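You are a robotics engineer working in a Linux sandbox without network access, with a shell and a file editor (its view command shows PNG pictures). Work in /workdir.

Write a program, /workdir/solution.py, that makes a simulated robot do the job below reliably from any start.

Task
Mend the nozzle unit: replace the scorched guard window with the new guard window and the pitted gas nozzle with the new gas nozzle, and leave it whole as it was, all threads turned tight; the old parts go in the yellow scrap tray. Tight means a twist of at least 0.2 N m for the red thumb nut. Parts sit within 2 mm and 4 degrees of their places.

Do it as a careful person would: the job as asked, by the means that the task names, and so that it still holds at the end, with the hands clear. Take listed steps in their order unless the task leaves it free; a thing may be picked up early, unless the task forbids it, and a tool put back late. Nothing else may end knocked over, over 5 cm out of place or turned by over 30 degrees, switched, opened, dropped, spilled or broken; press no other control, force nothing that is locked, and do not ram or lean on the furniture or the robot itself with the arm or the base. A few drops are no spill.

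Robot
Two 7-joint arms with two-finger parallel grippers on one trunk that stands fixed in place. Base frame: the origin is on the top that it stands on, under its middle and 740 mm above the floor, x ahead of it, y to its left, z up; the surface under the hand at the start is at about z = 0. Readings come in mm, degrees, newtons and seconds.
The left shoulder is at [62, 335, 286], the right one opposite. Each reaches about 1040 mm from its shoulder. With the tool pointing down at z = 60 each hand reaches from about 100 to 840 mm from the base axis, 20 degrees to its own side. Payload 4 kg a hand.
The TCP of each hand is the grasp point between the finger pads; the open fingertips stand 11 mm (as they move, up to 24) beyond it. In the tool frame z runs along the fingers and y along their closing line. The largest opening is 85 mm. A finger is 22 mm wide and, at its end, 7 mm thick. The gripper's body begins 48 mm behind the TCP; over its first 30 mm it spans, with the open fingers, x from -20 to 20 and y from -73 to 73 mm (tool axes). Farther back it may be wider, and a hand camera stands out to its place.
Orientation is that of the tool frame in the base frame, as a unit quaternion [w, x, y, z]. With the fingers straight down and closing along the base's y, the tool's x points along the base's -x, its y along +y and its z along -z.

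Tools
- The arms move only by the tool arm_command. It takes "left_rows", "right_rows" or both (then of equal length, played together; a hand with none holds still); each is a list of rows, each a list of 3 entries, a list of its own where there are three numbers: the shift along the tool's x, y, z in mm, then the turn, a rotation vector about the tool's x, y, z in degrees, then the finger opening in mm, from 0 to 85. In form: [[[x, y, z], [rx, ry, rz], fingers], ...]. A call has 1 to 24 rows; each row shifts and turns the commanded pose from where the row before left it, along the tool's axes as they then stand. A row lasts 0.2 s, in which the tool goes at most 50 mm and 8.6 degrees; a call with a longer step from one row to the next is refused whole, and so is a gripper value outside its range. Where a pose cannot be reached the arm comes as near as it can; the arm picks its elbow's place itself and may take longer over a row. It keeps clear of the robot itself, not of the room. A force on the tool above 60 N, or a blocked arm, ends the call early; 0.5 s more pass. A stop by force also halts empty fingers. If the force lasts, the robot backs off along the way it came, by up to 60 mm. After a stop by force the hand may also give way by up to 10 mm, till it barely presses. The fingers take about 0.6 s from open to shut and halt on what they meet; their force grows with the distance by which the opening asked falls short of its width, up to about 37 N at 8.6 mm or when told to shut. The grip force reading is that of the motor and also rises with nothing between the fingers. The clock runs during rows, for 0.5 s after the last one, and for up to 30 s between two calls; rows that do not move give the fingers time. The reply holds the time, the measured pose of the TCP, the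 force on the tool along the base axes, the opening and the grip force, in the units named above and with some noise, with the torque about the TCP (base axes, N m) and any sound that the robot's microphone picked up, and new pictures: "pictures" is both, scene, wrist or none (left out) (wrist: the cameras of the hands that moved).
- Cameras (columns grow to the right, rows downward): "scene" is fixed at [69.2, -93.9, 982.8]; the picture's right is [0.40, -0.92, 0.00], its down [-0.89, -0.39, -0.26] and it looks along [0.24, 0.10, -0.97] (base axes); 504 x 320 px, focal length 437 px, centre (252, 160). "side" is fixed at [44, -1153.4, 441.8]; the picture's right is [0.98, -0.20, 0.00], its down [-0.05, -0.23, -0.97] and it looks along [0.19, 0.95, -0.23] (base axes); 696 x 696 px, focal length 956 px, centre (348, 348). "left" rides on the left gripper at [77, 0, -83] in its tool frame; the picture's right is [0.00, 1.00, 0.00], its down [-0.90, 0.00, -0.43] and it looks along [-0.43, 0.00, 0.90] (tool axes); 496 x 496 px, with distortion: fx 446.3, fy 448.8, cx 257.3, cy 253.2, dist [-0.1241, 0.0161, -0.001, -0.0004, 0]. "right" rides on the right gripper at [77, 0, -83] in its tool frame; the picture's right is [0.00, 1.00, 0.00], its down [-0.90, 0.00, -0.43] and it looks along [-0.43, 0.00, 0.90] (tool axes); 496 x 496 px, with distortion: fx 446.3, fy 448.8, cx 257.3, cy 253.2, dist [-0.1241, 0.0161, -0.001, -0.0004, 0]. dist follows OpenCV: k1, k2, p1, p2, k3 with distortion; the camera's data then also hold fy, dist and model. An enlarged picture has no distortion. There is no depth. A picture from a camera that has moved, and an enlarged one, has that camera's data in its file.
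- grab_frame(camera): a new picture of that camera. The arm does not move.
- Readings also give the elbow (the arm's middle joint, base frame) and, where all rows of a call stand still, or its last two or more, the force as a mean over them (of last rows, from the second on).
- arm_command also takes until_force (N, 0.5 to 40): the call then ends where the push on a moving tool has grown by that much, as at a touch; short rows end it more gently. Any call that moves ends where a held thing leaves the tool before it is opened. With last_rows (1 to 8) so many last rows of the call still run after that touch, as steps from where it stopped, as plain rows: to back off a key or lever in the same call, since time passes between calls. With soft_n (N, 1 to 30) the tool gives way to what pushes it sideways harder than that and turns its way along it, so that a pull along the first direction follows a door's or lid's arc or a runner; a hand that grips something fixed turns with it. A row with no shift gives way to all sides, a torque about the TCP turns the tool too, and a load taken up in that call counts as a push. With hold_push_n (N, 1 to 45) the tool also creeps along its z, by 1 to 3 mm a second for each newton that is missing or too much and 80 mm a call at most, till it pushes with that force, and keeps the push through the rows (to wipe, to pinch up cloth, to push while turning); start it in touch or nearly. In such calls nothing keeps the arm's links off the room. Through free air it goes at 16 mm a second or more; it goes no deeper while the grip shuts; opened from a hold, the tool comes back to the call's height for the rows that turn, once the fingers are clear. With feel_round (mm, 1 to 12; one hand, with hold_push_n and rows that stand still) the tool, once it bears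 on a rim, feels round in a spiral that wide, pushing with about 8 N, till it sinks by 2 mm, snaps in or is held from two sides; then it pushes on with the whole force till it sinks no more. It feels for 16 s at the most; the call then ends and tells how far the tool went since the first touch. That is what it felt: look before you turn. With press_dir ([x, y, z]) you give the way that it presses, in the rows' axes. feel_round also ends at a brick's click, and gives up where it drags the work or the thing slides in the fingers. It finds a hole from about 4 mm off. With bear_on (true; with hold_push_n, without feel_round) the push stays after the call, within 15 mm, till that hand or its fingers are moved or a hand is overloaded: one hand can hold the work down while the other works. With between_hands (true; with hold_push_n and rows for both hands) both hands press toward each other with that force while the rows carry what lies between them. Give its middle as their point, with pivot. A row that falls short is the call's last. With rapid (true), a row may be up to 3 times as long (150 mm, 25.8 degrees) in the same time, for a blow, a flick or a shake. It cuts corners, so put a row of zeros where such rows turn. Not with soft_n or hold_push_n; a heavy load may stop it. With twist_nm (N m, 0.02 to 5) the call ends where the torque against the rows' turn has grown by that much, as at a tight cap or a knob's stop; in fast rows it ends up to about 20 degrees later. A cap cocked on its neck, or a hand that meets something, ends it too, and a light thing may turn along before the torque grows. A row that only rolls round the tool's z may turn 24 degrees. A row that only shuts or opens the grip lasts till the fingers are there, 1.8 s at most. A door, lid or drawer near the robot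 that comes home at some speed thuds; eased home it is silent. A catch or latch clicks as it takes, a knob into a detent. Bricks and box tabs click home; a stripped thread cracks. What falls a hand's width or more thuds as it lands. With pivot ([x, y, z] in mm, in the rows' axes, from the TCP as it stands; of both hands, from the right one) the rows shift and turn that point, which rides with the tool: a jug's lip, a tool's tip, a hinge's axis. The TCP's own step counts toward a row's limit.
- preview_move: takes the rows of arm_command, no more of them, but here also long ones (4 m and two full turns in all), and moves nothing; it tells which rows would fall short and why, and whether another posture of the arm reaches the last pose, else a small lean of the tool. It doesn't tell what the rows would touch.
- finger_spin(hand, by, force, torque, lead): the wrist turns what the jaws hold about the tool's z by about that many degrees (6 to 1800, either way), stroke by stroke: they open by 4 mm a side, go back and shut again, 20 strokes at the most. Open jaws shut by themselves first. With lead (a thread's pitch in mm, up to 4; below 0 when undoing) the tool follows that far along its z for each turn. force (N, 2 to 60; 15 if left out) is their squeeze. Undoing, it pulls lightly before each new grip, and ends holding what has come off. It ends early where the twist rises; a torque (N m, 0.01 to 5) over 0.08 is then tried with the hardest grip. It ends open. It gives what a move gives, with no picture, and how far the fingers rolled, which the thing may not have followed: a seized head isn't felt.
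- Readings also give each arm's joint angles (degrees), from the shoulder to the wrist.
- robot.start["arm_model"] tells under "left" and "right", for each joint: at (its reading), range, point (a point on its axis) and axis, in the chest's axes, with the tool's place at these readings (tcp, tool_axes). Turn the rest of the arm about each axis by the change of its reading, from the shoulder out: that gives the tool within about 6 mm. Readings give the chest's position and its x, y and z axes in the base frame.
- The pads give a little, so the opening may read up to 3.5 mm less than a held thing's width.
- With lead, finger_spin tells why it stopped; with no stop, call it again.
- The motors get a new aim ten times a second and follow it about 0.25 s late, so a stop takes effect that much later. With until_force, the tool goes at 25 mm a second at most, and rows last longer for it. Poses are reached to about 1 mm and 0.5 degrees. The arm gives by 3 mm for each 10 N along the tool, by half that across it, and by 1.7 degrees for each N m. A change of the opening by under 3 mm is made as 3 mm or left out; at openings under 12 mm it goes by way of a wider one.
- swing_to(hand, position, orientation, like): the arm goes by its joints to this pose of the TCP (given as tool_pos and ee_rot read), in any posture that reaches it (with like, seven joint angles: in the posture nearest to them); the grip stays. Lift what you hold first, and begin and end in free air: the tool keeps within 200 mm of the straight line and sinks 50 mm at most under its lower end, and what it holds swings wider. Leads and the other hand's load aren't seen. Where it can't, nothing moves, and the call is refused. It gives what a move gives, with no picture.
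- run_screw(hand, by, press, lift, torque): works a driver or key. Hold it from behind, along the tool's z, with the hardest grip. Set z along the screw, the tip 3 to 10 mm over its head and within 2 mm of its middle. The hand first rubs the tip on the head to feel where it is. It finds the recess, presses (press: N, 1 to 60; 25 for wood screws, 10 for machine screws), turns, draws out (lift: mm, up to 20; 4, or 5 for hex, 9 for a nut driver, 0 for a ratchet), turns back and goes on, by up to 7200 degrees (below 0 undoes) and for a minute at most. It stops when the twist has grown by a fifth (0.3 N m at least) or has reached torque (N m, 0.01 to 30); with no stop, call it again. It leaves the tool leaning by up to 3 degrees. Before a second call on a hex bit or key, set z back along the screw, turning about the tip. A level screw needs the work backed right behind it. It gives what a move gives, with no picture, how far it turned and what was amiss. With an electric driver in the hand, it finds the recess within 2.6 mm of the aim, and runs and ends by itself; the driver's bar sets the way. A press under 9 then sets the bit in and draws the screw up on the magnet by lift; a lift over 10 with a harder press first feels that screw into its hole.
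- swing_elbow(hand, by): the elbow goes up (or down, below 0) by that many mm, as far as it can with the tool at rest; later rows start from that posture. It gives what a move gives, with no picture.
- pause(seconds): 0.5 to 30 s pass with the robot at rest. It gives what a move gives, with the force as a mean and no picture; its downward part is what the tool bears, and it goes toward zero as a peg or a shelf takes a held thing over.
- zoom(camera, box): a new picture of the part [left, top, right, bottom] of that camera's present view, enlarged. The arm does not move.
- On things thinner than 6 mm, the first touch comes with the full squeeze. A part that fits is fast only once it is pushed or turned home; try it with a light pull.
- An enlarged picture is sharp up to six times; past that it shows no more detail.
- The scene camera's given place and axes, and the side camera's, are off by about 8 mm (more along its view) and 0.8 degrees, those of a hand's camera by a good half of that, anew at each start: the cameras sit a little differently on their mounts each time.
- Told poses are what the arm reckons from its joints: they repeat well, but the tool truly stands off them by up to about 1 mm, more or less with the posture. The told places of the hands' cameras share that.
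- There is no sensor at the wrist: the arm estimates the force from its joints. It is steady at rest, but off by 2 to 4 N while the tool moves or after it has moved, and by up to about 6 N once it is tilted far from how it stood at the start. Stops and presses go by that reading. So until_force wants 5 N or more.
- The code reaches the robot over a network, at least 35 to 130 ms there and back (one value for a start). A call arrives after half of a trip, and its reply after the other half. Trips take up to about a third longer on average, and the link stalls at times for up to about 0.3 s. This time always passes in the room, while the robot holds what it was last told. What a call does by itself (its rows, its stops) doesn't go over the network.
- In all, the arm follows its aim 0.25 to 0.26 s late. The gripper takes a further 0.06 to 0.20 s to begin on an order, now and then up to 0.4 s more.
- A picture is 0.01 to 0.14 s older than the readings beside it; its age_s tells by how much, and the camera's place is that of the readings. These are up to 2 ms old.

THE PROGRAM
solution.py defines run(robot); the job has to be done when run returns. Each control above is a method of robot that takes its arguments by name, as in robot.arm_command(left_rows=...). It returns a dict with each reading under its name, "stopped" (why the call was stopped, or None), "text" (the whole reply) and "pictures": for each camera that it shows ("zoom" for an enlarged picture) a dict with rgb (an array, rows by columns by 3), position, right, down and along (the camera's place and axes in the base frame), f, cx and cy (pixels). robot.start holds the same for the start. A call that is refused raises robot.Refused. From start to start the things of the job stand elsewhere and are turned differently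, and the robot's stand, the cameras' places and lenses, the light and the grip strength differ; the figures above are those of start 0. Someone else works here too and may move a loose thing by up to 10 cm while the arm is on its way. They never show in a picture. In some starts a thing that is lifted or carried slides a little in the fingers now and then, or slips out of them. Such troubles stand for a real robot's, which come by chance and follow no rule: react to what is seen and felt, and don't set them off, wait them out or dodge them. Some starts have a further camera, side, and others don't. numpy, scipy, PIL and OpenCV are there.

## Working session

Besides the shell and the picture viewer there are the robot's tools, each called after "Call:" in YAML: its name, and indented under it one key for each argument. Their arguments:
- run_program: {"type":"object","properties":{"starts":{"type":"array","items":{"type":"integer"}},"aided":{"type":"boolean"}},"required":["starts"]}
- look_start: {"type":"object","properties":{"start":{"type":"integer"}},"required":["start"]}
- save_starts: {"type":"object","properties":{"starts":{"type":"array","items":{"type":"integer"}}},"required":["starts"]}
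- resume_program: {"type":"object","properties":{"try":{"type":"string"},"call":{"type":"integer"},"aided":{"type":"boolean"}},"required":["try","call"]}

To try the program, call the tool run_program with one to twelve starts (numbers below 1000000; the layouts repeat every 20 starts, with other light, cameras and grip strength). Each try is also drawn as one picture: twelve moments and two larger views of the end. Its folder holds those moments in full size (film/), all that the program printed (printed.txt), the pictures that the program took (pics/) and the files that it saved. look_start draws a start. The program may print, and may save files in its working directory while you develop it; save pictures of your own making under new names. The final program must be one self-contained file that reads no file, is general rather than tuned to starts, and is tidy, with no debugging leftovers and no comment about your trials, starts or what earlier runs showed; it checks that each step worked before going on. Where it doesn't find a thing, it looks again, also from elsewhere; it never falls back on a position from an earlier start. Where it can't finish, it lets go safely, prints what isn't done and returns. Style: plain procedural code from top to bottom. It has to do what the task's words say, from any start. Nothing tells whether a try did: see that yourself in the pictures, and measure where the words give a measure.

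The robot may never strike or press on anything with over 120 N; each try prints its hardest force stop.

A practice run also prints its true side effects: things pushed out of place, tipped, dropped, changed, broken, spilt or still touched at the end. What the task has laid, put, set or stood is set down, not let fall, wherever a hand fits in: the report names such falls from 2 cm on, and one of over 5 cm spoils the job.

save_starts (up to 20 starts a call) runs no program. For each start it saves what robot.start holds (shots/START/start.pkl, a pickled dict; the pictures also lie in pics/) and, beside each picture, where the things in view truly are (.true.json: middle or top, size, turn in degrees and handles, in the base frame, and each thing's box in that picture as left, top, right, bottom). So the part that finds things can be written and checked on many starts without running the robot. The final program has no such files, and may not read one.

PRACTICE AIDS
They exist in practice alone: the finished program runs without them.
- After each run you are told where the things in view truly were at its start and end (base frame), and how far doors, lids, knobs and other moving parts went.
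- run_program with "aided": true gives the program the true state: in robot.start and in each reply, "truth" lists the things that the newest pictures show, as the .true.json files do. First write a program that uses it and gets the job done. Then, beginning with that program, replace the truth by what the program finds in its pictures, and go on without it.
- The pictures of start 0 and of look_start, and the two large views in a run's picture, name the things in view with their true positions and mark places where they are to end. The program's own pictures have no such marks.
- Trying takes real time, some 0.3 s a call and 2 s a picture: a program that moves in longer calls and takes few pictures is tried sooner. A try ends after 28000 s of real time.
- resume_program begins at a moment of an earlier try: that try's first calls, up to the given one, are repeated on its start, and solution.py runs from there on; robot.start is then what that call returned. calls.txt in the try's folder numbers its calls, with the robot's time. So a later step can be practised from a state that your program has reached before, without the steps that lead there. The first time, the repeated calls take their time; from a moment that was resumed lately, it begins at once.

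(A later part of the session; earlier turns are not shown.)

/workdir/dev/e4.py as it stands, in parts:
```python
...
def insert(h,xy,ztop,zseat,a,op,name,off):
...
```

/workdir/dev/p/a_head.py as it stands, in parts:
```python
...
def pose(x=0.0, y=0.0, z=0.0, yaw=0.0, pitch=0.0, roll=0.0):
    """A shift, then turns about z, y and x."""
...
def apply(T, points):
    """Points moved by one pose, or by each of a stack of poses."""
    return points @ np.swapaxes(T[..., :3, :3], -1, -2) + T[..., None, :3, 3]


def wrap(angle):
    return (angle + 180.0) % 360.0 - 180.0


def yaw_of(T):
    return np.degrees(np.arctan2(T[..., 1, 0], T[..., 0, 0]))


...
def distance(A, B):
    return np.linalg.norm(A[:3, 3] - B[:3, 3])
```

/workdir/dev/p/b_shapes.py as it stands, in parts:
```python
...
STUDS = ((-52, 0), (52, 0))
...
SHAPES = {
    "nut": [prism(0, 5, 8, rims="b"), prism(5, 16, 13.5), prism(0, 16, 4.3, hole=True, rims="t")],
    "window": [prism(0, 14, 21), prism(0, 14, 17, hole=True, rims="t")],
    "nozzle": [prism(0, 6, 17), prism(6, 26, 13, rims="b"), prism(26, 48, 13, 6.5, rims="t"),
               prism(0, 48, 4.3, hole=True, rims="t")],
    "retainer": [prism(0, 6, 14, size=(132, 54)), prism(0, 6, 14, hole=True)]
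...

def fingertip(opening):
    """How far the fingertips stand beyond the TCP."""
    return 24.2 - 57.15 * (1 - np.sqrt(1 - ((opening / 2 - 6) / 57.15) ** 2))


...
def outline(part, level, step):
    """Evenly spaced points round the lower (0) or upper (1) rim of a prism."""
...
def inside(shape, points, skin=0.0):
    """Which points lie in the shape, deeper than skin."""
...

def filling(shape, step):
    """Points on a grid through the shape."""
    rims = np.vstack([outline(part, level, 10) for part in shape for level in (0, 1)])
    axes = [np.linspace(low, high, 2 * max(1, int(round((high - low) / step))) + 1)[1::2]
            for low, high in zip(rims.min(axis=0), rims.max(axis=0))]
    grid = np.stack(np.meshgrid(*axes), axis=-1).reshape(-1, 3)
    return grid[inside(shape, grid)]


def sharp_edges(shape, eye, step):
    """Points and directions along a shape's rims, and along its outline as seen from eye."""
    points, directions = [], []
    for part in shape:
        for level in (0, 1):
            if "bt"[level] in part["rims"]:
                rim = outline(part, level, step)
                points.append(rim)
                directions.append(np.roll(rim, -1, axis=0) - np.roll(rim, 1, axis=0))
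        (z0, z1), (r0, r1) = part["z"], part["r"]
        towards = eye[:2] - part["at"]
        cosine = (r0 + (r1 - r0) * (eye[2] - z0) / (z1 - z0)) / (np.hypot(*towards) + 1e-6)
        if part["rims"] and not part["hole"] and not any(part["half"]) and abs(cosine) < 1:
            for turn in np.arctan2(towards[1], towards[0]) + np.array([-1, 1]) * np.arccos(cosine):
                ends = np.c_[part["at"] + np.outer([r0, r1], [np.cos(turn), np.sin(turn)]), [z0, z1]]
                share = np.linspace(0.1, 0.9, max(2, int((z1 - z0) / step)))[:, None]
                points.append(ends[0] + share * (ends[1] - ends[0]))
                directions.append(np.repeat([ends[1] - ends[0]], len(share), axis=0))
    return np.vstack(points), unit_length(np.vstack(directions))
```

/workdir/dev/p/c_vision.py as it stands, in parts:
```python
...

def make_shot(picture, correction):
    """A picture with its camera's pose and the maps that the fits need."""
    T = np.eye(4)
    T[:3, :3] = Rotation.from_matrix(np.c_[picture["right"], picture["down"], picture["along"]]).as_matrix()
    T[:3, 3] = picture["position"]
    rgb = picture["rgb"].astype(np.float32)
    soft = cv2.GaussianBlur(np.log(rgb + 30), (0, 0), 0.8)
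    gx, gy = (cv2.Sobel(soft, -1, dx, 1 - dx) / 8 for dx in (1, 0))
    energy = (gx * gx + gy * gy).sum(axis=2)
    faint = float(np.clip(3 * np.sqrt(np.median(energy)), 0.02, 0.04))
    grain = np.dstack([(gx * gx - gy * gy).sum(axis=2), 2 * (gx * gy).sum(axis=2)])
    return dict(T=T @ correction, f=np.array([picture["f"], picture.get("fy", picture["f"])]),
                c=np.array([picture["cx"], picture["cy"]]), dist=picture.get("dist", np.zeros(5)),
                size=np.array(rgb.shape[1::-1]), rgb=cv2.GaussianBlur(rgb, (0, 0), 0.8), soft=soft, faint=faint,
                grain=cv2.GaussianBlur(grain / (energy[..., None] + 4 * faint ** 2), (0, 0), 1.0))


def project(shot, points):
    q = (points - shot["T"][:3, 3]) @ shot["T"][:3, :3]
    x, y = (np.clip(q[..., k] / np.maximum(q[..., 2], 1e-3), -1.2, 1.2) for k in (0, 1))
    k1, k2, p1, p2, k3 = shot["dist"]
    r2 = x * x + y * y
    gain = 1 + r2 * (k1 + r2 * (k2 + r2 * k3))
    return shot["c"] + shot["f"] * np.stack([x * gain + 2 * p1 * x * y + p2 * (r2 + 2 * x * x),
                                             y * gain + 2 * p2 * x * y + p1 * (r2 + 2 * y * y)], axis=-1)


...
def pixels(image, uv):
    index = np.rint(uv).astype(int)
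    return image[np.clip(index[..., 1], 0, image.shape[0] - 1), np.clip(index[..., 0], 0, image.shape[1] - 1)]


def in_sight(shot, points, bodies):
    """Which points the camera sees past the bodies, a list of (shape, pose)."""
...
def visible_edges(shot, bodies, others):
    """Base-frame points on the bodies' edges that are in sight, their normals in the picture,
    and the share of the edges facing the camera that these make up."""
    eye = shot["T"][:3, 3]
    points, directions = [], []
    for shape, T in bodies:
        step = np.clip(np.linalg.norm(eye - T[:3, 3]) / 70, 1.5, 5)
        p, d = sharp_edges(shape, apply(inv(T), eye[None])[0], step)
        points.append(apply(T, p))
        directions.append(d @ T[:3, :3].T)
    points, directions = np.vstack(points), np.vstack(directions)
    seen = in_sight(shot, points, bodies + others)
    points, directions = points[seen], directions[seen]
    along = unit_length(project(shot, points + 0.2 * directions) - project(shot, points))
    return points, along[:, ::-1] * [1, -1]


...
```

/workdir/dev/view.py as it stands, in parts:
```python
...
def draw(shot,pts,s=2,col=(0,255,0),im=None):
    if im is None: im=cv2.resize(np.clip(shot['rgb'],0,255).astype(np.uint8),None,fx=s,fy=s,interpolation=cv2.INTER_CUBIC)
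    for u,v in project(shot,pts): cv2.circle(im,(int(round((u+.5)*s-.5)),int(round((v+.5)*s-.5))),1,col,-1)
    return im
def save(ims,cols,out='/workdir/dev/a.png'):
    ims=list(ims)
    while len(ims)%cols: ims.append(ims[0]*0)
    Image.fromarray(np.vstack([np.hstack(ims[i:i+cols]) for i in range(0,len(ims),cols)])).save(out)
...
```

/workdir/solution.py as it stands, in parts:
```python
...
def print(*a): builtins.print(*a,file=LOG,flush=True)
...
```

View /workdir/dev/a.png

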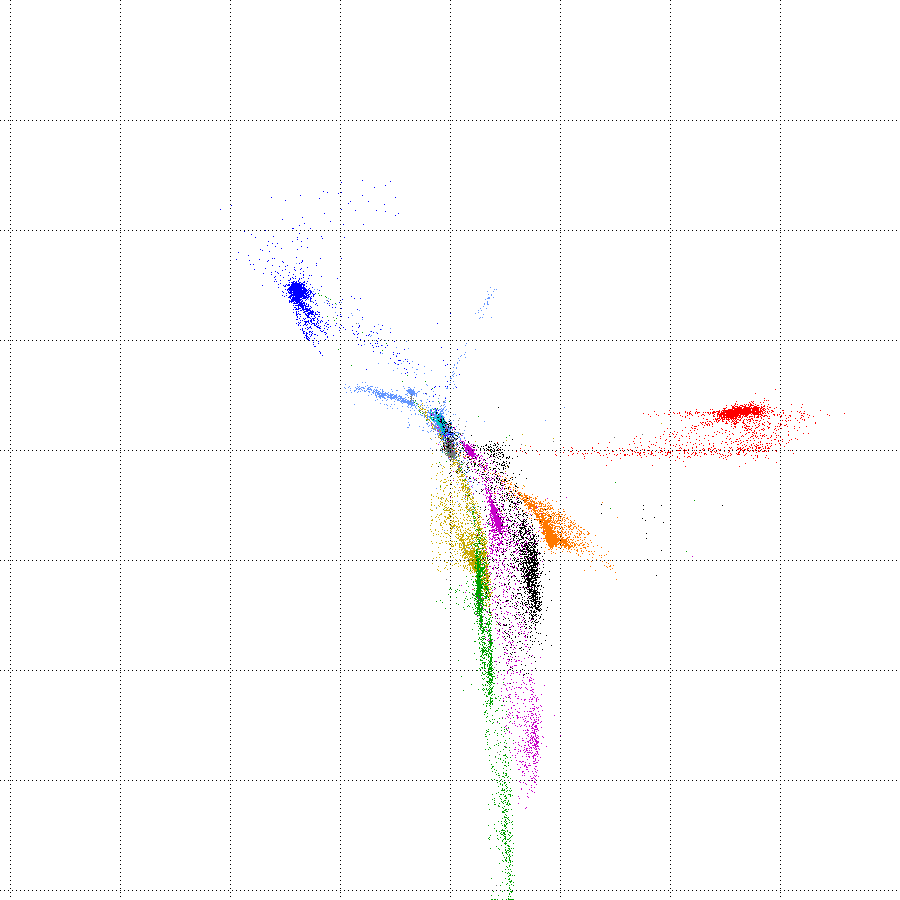

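```bash
cd /workdir && python3 - <<'E'
s=open('dev/p/c_vision.py').read()
old=s[s.index('def make_shot'):s.index('def project')]
new='''def camera_pose(picture):
    T = pose(*picture["position"])
    T[:3, :3] = Rotation.from_matrix(np.c_[picture["right"], picture["down"], picture["along"]]).as_matrix()
    return T


def make_shot(picture, T):
    """A picture taken from pose T, with the maps that the searches and fits work on."""
    rgb = picture["rgb"].astype(np.float32)
    soft = cv2.GaussianBlur(np.log(rgb + 30), (0, 0), 0.8)
    gx, gy = (cv2.Sobel(soft, -1, dx, 1 - dx) / 8 for dx in (1, 0))
    energy = (gx * gx + gy * gy).sum(axis=2)
    faint = float(np.clip(3 * np.sqrt(np.median(energy)), 0.02, 0.04))
    grain = np.dstack([(gx * gx - gy * gy).sum(axis=2), 2 * (gx * gy).sum(axis=2)])
    grain = cv2.GaussianBlur(grain / (energy[..., None] + 4 * faint ** 2), (0, 0), 1.0)
    red, green, blue = np.moveaxis(np.log(cv2.GaussianBlur(rgb, (0, 0), 0.8) + 12), 2, 0)
    tint = np.dstack([red - green, blue - green, (red + green + blue) / 3])
    beige = tint[cv2.inRange(tint, (-0.1, -0.3, 4.4), (0.16, -0.07, 5.6)) > 0]
    table = np.median(beige, axis=0) if len(beige) > 2000 else np.float32([0.04, -0.14, 5.15])
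    return dict(T=T, f=np.array([picture["f"], picture.get("fy", picture["f"])]),
                c=np.array([picture["cx"], picture["cy"]]), dist=picture.get("dist", np.zeros(5)),
                size=np.array(rgb.shape[1::-1]), soft=soft, faint=faint, grain=grain,
                tint=tint - table, fingers=[])


'''
s=s.replace(old,new)
s=s.replace('''    """Base-frame points on the bodies' edges that are in sight, their normals in the picture,
    and the share of the edges facing the camera that these make up."""''','''    """The points on the bodies' edges that are in sight, and their normals in the picture."""''')
s+='''def colour_map(shot, colour):
    return (cv2.inRange(shot["tint"], *COLOURS[colour]) > 0).astype(np.float32)


def colour_hits(shot, shape, colour, rest, yaws, centre, radius, others):
    """The poses, turned from rest and within radius of centre, that best cover the colour."""
    evidence = colour_map(shot, colour)
    step = max(2.5, min(np.ptp(outline(shape[0], 0, 5)[:, 0]) / 20, 15))
    span = np.arange(-radius, radius + step, step)
    grid = np.stack(np.meshgrid(centre[0] + span, centre[1] + span), axis=-1)
    body = apply(rest, filling(shape, 1.6 * step))
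    body = body[np.random.default_rng(0).permutation(len(body))[:90]]
    ring = outline(dict(shape[0], r=np.add(shape[0]["r"], 2 * step)), 1, 5 * step)
    ring = apply(rest, ring)
    for other, T in others:
        for part in other:
            rims = apply(T, np.vstack([outline(part, level, 20) for level in (0, 1)]))
            if not part["hole"]:
                cv2.fillConvexPoly(evidence, cv2.convexHull(project(shot, rims).astype(np.int32)), 0.3)
    evidence[[0, -1]] = evidence[:, [0, -1]] = 0.3
    middles = pixels(evidence, project(shot, np.insert(grid, 2, body[:, 2].mean(), axis=2)))
    spots = grid[cv2.blur(np.float32(middles == 1), (11, 11)) > 0.1]
    scores = np.zeros((len(spots), len(yaws)))
    for k, yaw in enumerate(yaws):
        for points, weight in ((body, 1.0), (ring, -0.6)):
            placed = apply(pose(yaw=yaw), points) + np.insert(spots, 2, 0, axis=1)[:, None]
            scores[:, k] += weight * pixels(evidence, project(shot, placed)).mean(axis=1)
    hits = []
    while len(hits) < 12 and scores.size and scores.max() > 0.25:
        spot, k = np.unravel_index(scores.argmax(), scores.shape)
        hits.append(pose(*spots[spot], yaw=yaws[k]) @ rest)
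        scores[np.linalg.norm(spots - spots[spot], axis=1) < 6 * step] = 0
    return hits


'''
open('dev/p/c_vision.py','w').write(s)
s=open('dev/p/b_shapes.py').read()
s=s.replace('''

def fingertip(''','''
# Bounds on log(red / green), log(blue / green) and log brightness, all relative to the table top.
COLOURS = {
    "table": ((-0.05, -0.07, -0.9), (0.05, 0.06, 0.6)),
    "red": ((0.6, -0.3, -9.0), (9.0, 0.5, 9.0)),
    "blue": ((-9.0, 0.38, -9.0), (-0.3, 9.0, 9.0)),
    "white": ((-0.14, 0.065, -1.0), (0.04, 0.25, 9.0)),
    "copper": ((0.2, -0.7, -1.25), (0.85, -0.05, 9.0)),
    "brass": ((-0.12, -1.2, -1.0), (0.24, -0.1, 9.0)),
    "yellow": ((-0.05, -9.0, -9.0), (0.33, -0.3, 9.0)),
    "burnt": ((0.04, -9.0, -9.0), (0.55, 0.14, -0.75)),
    "brown": ((0.06, -9.0, -9.0), (0.5, 0.08, -0.45)),
}


def fingertip(''')
open('dev/p/b_shapes.py','w').write(s)
E
cat > dev/p/d_world.py <<'E'
# ---------------------------------------------------------------- what is known

COLOUR_OF = {"old window": "brown", "new window": "brass", "old nozzle": "burnt", "new nozzle": "copper",
             "block": "blue", "retainer": "white", "first nut": "red", "second nut": "red",
             "tray": "yellow", "leaflet": "white"}
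SEATS = {"stand": pose(), "old window": pose(z=62), "new window": pose(z=62), "block": pose(z=66),
         "old nozzle": pose(z=86), "new nozzle": pose(z=86), "retainer": pose(z=92),
         "first nut": pose(*STUDS[0], 98), "second nut": pose(*STUDS[1], 98)}
ROUND = ("nut", "window", "nozzle")
TRAY_FLOOR = 4.0

now = {}        # the robot, its last reply, the working hand, what that holds and how
arms = {}       # for each hand: shoulder, opening asked, camera mount, where it sees the unit
places = {}     # poses of the things that stand free
seated = []     # the parts that make up the unit at present


def kind(name):
    return name.split()[-1]


def where(name):
    if name in seated:
        return arms[now["hand"]]["unit"] @ SEATS[name]
    if name == now["held"]:
        return tool_pose() @ now["in hand"]
    return places[name]


def bodies(names):
    return [(SHAPES[kind(name)], where(name)) for name in names]


def all_but(*names):
    return bodies(name for name in seated + list(places) + [now["held"]] if name and name not in names)


def in_tray(T):
    return "tray" in places and bool(np.all(np.abs((inv(places["tray"]) @ T)[:2, 3]) < (66, 56)))


def measure(shot, name, T, frame, spans, play):
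    """The thing's pose near T and how well it fits the picture; (None, 0) if it isn't there."""
    shape, others = SHAPES[kind(name)], all_but(name) + shot["fingers"]
    move, fit = fit_edges(shot, [(shape, T)], others, frame, spans, play)
    points = apply(move @ T, filling(shape, max(3, np.ptp(outline(shape[0], 0, 5)[:, 0]) / 20)))
    points = points[np.random.default_rng(0).permutation(len(points))[:150]]
    points = points[in_sight(shot, points, others)]
    colour = pixels(colour_map(shot, COLOUR_OF[name]), project(shot, points)).sum() / max(len(points), 25)
    return (move @ T, fit + colour) if fit > 0.45 and colour > 0.4 else (None, 0)


def measure_standing(shot, name, T, span):
    """Measures a thing that stands within span of T."""
    turn = 0 if kind(name) in ROUND else 1
    return measure(shot, name, T, pose(*T[:3, 3]), (span, span, 0, 5 * turn, 0, 0), (20, 20, 0, 10 * turn, 0, 0))


def spot(shot, name, centre, radius):
    """Searches a picture for a thing on the table or in the tray, and notes its place."""
    rest = pose(z=132.5, roll=63) if name == "leaflet" else pose()
    yaws = [0.0] if kind(name) in ROUND else np.arange(-90.0, 90.0, 7.5)
    if name == "leaflet":
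        yaws = yaw_of(where("stand")) + np.concatenate([yaws[6:-5] + 0, yaws[6:-5] + 180])
    elif name in places:
        yaws = yaw_of(places[name]) + yaws
    hits = colour_hits(shot, SHAPES[kind(name)], COLOUR_OF[name], rest, yaws, centre, radius,
                       all_but(name, "tray") + shot["fingers"])
    hits = [pose(z=TRAY_FLOOR * (name != "tray" and in_tray(T))) @ T for T in hits[:4]]
    span = dict(leaflet=20, tray=8).get(name, 5)
    T, _ = max([(None, 0)] + [measure_standing(shot, name, T, span) for T in hits], key=lambda fit: fit[1])
    if T is not None:
        places[name] = T
    return T is not None


def whole_unit(T):
    names = ("stand", "block", "old nozzle", "retainer", "first nut", "second nut")
    return [(SHAPES[kind(name)], T @ SEATS[name]) for name in names]


def spot_unit(shot, centre, radius):
    """The pose in which a picture shows the whole unit, told by its pair of red nuts, or None."""
    nuts = colour_hits(shot, SHAPES["nut"], "red", pose(z=98), [0.0], centre, radius, shot["fingers"])
    best, best_fit = None, 0.45
    for k, A in enumerate(nuts):
        for B in nuts[:k]:
            if abs(distance(A, B) - 104) < 12:
                dx, dy = B[:2, 3] - A[:2, 3]
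                T = pose(*(A + B)[:2, 3] / 2, yaw=np.degrees(np.arctan2(dy, dx)))
                move, fit = fit_edges(shot, whole_unit(T), shot["fingers"], T @ pose(z=98),
                                      (7, 7, 14, 3, 0, 0), (10, 10, 15, 5, 1, 1))
                if fit > best_fit:
                    best, best_fit = move @ T, fit
    return best


def remeasure_unit(shot):
    """Corrects the unit's place, as the working hand reckons it, if enough of it shows."""
    frame = where("stand")
    move, fit = fit_edges(shot, bodies(seated), all_but(*seated) + shot["fingers"], frame,
                          (1.5, 1.5, 0, 0, 0, 0), (0.8, 0.8, 0, 0.3, 0, 0))
    if fit > 0.5:
        arms[now["hand"]]["unit"] = move @ frame


E
cat > dev/t5.py <<'E'
exec(open('/workdir/dev/view.py').read())
exec(open('/workdir/dev/p/d_world.py').read())
import json
_m=measure; _f=fit_edges; LAST=[]
def fit_edges(*a):
    r=_f(*a); LAST.append(round(r[1],2)); return r
ims=[]
for i in range(20):
    st=pickle.load(open(f'/workdir/shots/{i}/start.pkl','rb')); p=st['pictures']['scene']; s=make_shot(p,camera_pose(p)); s['rgb']=p['rgb']
    T={}
    for f in sorted(glob.glob(f'/workdir/shots/{i}/pics/*.true.json')):
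        for t in json.load(open(f))['things']:
            if 'centre' in t: T[t['name']]=t
    places.clear(); seated.clear(); now.update(hand='right',held=None); t0=time.time(); LAST.clear()
    Uu=spot_unit(s,(400,0),500)
    if Uu is None: print(i,'NO UNIT',LAST); continue
    Uu=pose(*Uu[:2,3],yaw=yaw_of(Uu)); arms['right']=dict(unit=Uu); seated[:]=['stand','block','old nozzle','retainer','first nut','second nut']
    e=Uu[:2,3]-T['nozzle retainer']['centre'][:2]; out=[f'{i} U {e.round()} {LAST}']
    for n,tn in (('leaflet','nozzle unit leaflet'),('tray','yellow scrap tray'),('new window','new guard window'),('new nozzle','new gas nozzle')):
        LAST.clear(); ok=spot(s,n,Uu[:2,3],400 if n=='leaflet' else 500)
        if not ok or tn not in T: out.append(f'{n} {ok} {LAST}'); continue
        P=places[n]; c=np.array(T[tn]['centre'][:2])
        if n=='leaflet': c=c-29.5*pose(yaw=T[tn]['yaw'])[:2,1]
        out.append(f"{n[-6:]} {(P[:2,3]-c-e).round()} {round(wrap(2*(yaw_of(P)-T[tn]['yaw']))/2) if n[0]!='n' else ''} {LAST}")
    print(*out,round(time.time()-t0,1))
    im=draw(s,visible_edges(s,all_but(),[])[0],s=1); im[colour_map(s,'table')==0]//=2; ims.append(im)
save(ims,4)
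E
python3 dev/t5.py
```

```text
0 U [ 9. -6.] [0.96] eaflet [112.  -4.] 2 [0.79, 0.69, 0.45, 0.31] tray False [] window [ 1. -2.]  [0.83, 0.52, 0.27, 0.5] nozzle [-0. -3.]  [0.87, 0.86, 0.91, 0.67] 0.8
1 U [-10.  13.] [0.94] eaflet [  38. -106.] -20 [0.52, 0.45, 0.59, 0.45] tray False [] window [-4.  3.]  [0.83, 0.4, 0.42, 0.5] nozzle [-7.  0.]  [0.9, 0.58, 0.61, 0.75] 0.7
2 U [-12.   7.] [0.92] eaflet [ 2. -2.] -2 [0.83, 0.51, 0.59, 0.59] tray False [] window [ 1. -1.]  [0.64, 0.33, 0.95, 0.43] nozzle [-2. -3.]  [0.98, 0.95, 0.9, 0.97] 0.7
3 U [-3. -4.] [0.95] eaflet [3. 5.] 0 [0.73, 0.4, 0.49, 0.41] tray False [] window [ 2. -2.]  [0.89, 0.51, 0.48, 0.5] nozzle [ 1. -2.]  [0.89, 0.88, 0.73, 0.66] 0.8
4 U [-11.   1.] [0.97, 0.96] eaflet [ 2. -4.] -2 [0.51, 0.74, 0.46, 0.54] tray False [] window [ 0. -3.]  [0.97, 0.27, 0.63, 0.47] nozzle [-1. -0.]  [0.87, 0.92, 0.71, 0.5] 0.8
5 U [  9. -11.] [0.97] eaflet [ 1. -3.] 1 [0.71, 0.6, 0.33, 0.52] tray False [] window [-2. -1.]  [0.94, 0.63, 0.63, 0.51] nozzle [-3. -4.]  [1.0, 0.95, 0.99, 0.6] 1.0
6 U [14.  7.] [0.94] eaflet [-27.  20.] -10 [0.58, 0.75, 0.27, 0.47] tray False [] window [  19. -268.]  [0.43, 0.49, 0.67, 0.77] nozzle [-3. -1.]  [0.91, 0.85, 0.71] 1.0
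7 U [-9.  7.] [0.92] eaflet [152.  17.] 0 [0.66, 0.44, 0.82, 0.41] tray False [] window [-1. -0.]  [1.0, 0.78, 0.49, 0.66] nozzle [-2.  1.]  [0.88, 0.85, 0.69, 0.74] 1.0
8 U [-6. -6.] [0.95] eaflet [-1. -3.] 0 [0.69, 0.53, 0.0, 0.39] tray False [] window [-113. -564.]  [0.91, 0.6, 0.36, 0.65] nozzle [-4. -3.]  [0.85, 0.87, 0.95, 0.89] 0.7
9 U [-4.  5.] [0.89] eaflet [8. 9.] -4 [0.74, 0.38, 0.62, 0.51] tray False [] window [-2. -0.]  [0.95, 0.5, 0.68, 0.54] nozzle [-2. -3.]  [0.77, 0.58] 0.9
10 U [3. 8.] [0.87] eaflet [14. -5.] 0 [0.47, 0.53, 0.69, 0.19] tray False [] window [-2. -3.]  [0.95, 0.31, 0.64, 0.54] nozzle [-1. -3.]  [0.76, 0.36, 0.55] 0.7
11 U [ 4. -1.] [0.94] eaflet [3. 2.] 1 [0.96, 0.47, 0.0, 0.42] tray False [] window [-146. -330.]  [0.91, 0.52, 0.55, 0.69] nozzle [-6. -1.]  [0.84, 0.49, 0.42, 0.8] 0.7
12 U [ -6. -14.] [0.95] eaflet [168. -13.] -24 [0.68, 0.48, 0.55, 0.62] tray False [] window [-2. -0.]  [0.88, 0.6, 0.47, 0.58] nozzle [-1. -0.]  [0.92, 0.91, 0.91, 0.9] 0.7
13 U [-11.   2.] [0.93] eaflet [-3. -1.] -1 [0.37, 0.87, 0.74, 0.48] tray False [] window [-1. -0.]  [0.89, 0.34, 0.47, 0.37] nozzle [-2.  4.]  [0.82, 0.39, 0.72] 0.7
14 U [  6. -13.] [0.87] eaflet [10. 20.] 4 [0.48, 0.44, 0.42, 0.51] tray False [] window [  91. -621.]  [0.57, 0.43, 0.35, 0.54] nozzle [-3. -3.]  [0.95, 0.7, 0.79] 0.7
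15 U [ -7. -18.] [0.96] eaflet [19. -2.] 2 [0.57, 0.42, 0.28, 0.63] tray False [] window [-110. -352.]  [0.89, 0.62, 0.43, 0.44] nozzle [ 1. -3.]  [0.8, 0.52, 0.39, 0.72] 0.7
16 U [ 15. -15.] [0.93] eaflet [-12.  19.] 0 [0.38, 0.72, 0.48, 0.37] tray False [] window [ 129. -349.]  [0.54, 0.39, 0.37, 0.58] nozzle [-3. -5.]  [0.76, 0.51, 0.52, 0.5] 0.6
17 U [5. 9.] [0.98] eaflet [-13.   4.] 0 [0.72, 0.47, 0.69, 0.69] tray False [] window [ -83. -430.]  [0.86, 0.55, 0.37, 0.37] nozzle [ 0. -2.]  [0.89, 0.83, 0.75] 0.6
18 U [15.  7.] [0.93] eaflet [55.  3.] -35 [0.69, 0.72, 0.44, 0.45] tray False [] window [-1. -2.]  [0.92, 0.4, 0.58, 0.34] nozzle [-1. -4.]  [0.9, 0.84, 0.5, 0.7] 0.8
19 U [-17.  -3.] [0.94] eaflet [2. 3.] 1 [0.81, 0.52, 0.0, 0.55] tray False [] window [-1. -1.]  [0.94, 0.51, 0.53, 0.4] nozzle [-3.  1.]  [0.99, 0.94, 0.89, 0.99] 0.7<string>:160: RuntimeWarning: Mean of empty slice.
numpy/_core/_methods.py:144: RuntimeWarning: invalid value encountered in scalar divide
  ret = ret.dtype.type(ret / rcount)
<string>:43: RuntimeWarning: invalid value encountered in cast
<string>:166: RuntimeWarning: Mean of empty slice.
```

```bash
cd /workdir && python3 - <<'E'
s=open('dev/p/b_shapes.py').read()
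old=s[s.index('def filling'):s.index('def sharp_edges')]
new='''def filling(shape, count):
    """Up to count points strewn through the shape."""
    rims = np.vstack([outline(part, level, 10) for part in shape for level in (0, 1)])
    points = np.random.default_rng(0).uniform(rims.min(axis=0), rims.max(axis=0), (8 * count, 3))
    return points[inside(shape, points)][:count]


'''
s=s.replace(old,new); open('dev/p/b_shapes.py','w').write(s)
s=open('dev/p/c_vision.py').read()
old=s[s.index('def colour_hits'):]
new='''def colour_hits(shot, shape, colour, rest, yaws, centre, radius, others):
    """The poses, turned from rest and within radius of centre, that best cover the colour."""
    unknown = np.ones(shot["size"][::-1], np.uint8)
    unknown[1:-1, 1:-1] = 0
    for other, T in others:
        for part in other:
            rims = apply(T, np.vstack([outline(part, level, 20) for level in (0, 1)]))
            if not part["hole"]:
                cv2.fillConvexPoly(unknown, cv2.convexHull(project(shot, rims).astype(np.int32)), 1)
    match = colour_map(shot, colour) * (1 - unknown)
    step = np.clip(shape[0]["half"][0] / 15 + 2.5, 2.5, 12)
    span = np.arange(-radius, radius + step, step)
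    grid = np.stack(np.meshgrid(centre[0] + span, centre[1] + span, [0.0]), axis=-1)[:, :, 0]
    body = apply(rest, filling(shape, 120))
    ring = apply(rest, outline(dict(shape[0], r=np.add(shape[0]["r"], 1.5 * step)), 1, 2.5 * step))
    spots = grid[cv2.blur(pixels(match, project(shot, grid + body.mean(axis=0))), (11, 11)) > 0.1]
    scores = np.zeros((len(spots), len(yaws)))
    for k, yaw in enumerate(yaws):
        for points, evidence in ((body, match + 0.4 * unknown), (ring, -0.8 * match - 0.15 * unknown)):
            uv = project(shot, apply(pose(yaw=yaw), points) + spots[:, None])
            scores[:, k] += pixels(evidence, uv).mean(axis=1)
    hits = []
    while len(hits) < 12 and scores.size and scores.max() > 0.25:
        best, k = np.unravel_index(scores.argmax(), scores.shape)
        hits.append(pose(*spots[best], yaw=yaws[k]) @ rest)
        scores[np.linalg.norm(spots - spots[best], axis=1) < 5 * step] = 0
    return hits


'''
s=s.replace(old,new); open('dev/p/c_vision.py','w').write(s)
s=open('dev/p/d_world.py').read()
s=s.replace('''    points = apply(move @ T, filling(shape, max(3, np.ptp(outline(shape[0], 0, 5)[:, 0]) / 20)))
    points = points[np.random.default_rng(0).permutation(len(points))[:150]]
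''','''    points = apply(move @ T, filling(shape, 150))
''')
s=s.replace('np.concatenate([yaws[6:-5] + 0, yaws[6:-5] + 180])','np.r_[-32:33:4, 148:213:4]')
open('dev/p/d_world.py','w').write(s)
E
python3 dev/t5.py
```

```text
0 U [ 9. -6.] [0.97, 0.96, 0.96, 0.96] eaflet [ 5. -1.] 0 [0.79, 0.44, 0.42, 0.0] tray [-3.  1.] 0 [0.96, 0.41, 0.63, 0.49] window [ 1. -1.]  [0.83, 0.46, 0.33, 0.39] nozzle [-0. -2.]  [0.85, 0.86, 0.93, 0.87] 2.0
1 U [-10.  14.] [0.94] eaflet [-0.  3.] 0 [0.87, 0.69, 0.46, 0.36] tray [-1.  5.] 0 [0.97, 0.5, 0.35, 0.61] window [-4.  3.]  [0.84, 0.45, 0.4, 0.63] nozzle [-6.  0.]  [0.9, 0.59, 0.66, 0.7] 1.5
2 U [-13.   6.] [0.86, 0.94] eaflet [ 3. -2.] -2 [0.8, 0.67, 0.33, 0.48] tray [-6.  2.] -1 [0.81, 0.36, 0.59, 0.37] window [ 2. -0.]  [0.94, 0.62, 0.32, 0.46] nozzle [-2. -3.]  [0.97, 0.97, 0.95, 0.97] 1.8
3 U [-3. -4.] [0.95, 0.93, 0.94] eaflet [3. 5.] 0 [0.73, 0.29, 0.34, 0.57] tray True [0.97, 0.53, 0.58, 0.38] window [ 1. -1.]  [0.91, 0.61, 0.5, 0.41] nozzle [ 1. -1.]  [0.88, 0.85, 0.67, 0.6] 1.8
4 U [-12.   1.] [0.95, 0.96, 0.96, 0.97] eaflet [ 4. -4.] -2 [0.75, 0.23, 0.59, 0.5] tray [-6.  4.] -1 [0.94, 0.52, 0.65, 0.32] window [ 0. -1.]  [1.0, 0.3, 0.4, 0.7] nozzle [ 1. -0.]  [0.87, 0.87, 0.87, 0.89] 1.7
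5 U [  9. -11.] [0.97] eaflet [ 1. -3.] 1 [0.72, 0.34, 0.6, 0.53] tray [-1. -0.] 1 [0.96, 0.31, 0.42, 0.57] window [-2. -1.]  [0.94, 0.41, 0.64, 0.36] nozzle [-3. -4.]  [1.0, 0.95, 0.98, 0.78] 1.6
6 U [14.  7.] [0.94, 0.94] eaflet [4. 1.] 0 [0.96, 0.32, 0.24, 0.59] tray [0. 3.] 0 [0.98, 0.47, 0.46, 0.67] window [ 107. -390.]  [0.38, 0.74, 0.37, 0.45] nozzle [-3. -1.]  [0.91, 0.86, 0.86, 0.63] 1.6
7 U [-10.   7.] [0.91, 0.91] eaflet [3. 1.] 0 [0.77, 0.21, 0.35, 0.47] tray [-1. -1.] 0 [1.0, 0.44, 0.67, 0.51] window [-1. -0.]  [1.0, 0.61, 0.72, 0.5] nozzle [-4.  1.]  [0.86, 0.94, 0.84, 0.91] 1.8
8 U [-7. -5.] [0.95, 0.96] eaflet [-0. -4.] 0 [0.69, 0.48, 0.36, 0.45] tray [-5.  4.] 0 [0.97, 0.46, 0.59, 0.28] window [-2. -3.]  [0.92, 0.36, 0.34, 0.53] nozzle [-3. -4.]  [0.85, 0.87, 0.9, 0.87] 1.7
9 U [-4.  5.] [0.89, 0.9] eaflet [20.  4.] 0 [0.7, 0.35, 0.51, 0.33] tray True [1.0, 0.67, 0.52, 0.53] window [-1.  1.]  [0.36, 0.95, 0.52, 0.46] nozzle [-2. -3.]  [0.76, 0.6, 0.54, 0.59] 1.9
10 U [3. 8.] [0.88, 0.89] leaflet False [0.39, 0.25, 0.29, 0.32] tray [-4.  8.] 0 [0.9, 0.31, 0.52, 0.48] window [-2. -3.]  [0.97, 0.44, 0.45, 0.49] nozzle [-2. -6.]  [0.75, 0.86, 0.51, 0.78] 1.6
11 U [ 3. -1.] [0.94, 0.93] eaflet [5. 2.] 1 [0.96, 0.4, 0.39, 0.44] tray [ 0. -1.] 0 [0.98, 0.47, 0.47, 0.67] window [-3. -1.]  [0.45, 0.33, 0.9, 0.44] nozzle [-4. -1.]  [0.8, 0.84, 0.58, 0.87] 1.7
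12 U [ -6. -14.] [0.91] eaflet [177. -13.] -24 [0.67, 0.24, 0.36, 0.68] tray [-6.  1.] 0 [0.97, 0.39, 0.63, 0.47] window [-1. -0.]  [0.88, 0.52, 0.51, 0.36] nozzle [-1. -0.]  [0.92, 0.9, 0.9, 0.83] 1.6
13 U [-11.   2.] [0.93, 0.94] eaflet [-3. -1.] -1 [0.51, 0.86, 0.34, 0.33] tray [-11.   5.] -1 [0.93, 0.46, 0.81, 0.29] window [-2. -1.]  [0.86, 0.78, 0.38, 0.47] nozzle [-4.  4.]  [0.97, 0.78] 1.7
14 U [  6. -13.] [0.86, 0.86] eaflet [  55. -201.] -6 [0.41, 0.42, 0.45, 0.68] tray [ -0. -14.] -89 [0.62, 0.36, 0.28, 0.36] window [ 178. -682.]  [0.5, 0.38, 0.33, 0.42] nozzle [-4. -2.]  [0.95, 0.93, 0.66] 1.5
15 U [ -7. -18.] [0.97, 0.96] eaflet [11.  1.] -2 [0.68, 0.23, 0.44, 0.46] tray [-4.  1.] 0 [0.96, 0.44, 0.58, 0.32] window [-2. -8.]  [0.88, 0.39, 0.55, 0.37] nozzle [ 1. -3.]  [0.79, 0.62, 0.87, 0.79] 1.7
16 U [ 15. -15.] [0.94] eaflet [-6. -1.] 6 [0.41, 0.63, 0.43, 0.32] tray [-1.  2.] 0 [0.55, 0.4, 0.44, 0.32] window [ 151. -441.]  [0.43, 0.58, 0.52, 0.37] nozzle [-3. -5.]  [0.74, 0.62, 0.72] 1.3
17 U [5. 9.] [0.97, 0.98] eaflet [-6. 71.] -28 [0.68, 0.3, 0.51, 0.75] tray [3. 2.] 0 [0.95, 0.43, 0.63, 0.27] window [-168. -458.]  [0.88, 0.43, 0.5, 0.37] nozzle [ 1. -1.]  [0.72, 0.86, 0.77, 0.88] 1.5
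18 U [14.  7.] [0.94] eaflet [ 5. -1.] 2 [0.72, 0.54, 0.48, 0.49] tray [-3.  3.] -1 [0.9, 0.37, 0.31, 0.64] window [-0. -2.]  [0.92, 0.35, 0.32, 0.59] nozzle [-0. -4.]  [0.9, 0.85, 0.93, 0.86] 1.6
19 U [-17.  -3.] [0.94, 0.93] eaflet [2. 3.] 1 [0.83, 0.0, 0.61, 0.28] tray [-3.  9.] 89 [0.63, 0.53, 0.44, 0.44] window [-1. -0.]  [0.92, 0.61, 0.41, 0.53] nozzle [-5.  0.]  [0.99, 0.95, 0.98, 0.82] 1.7
```

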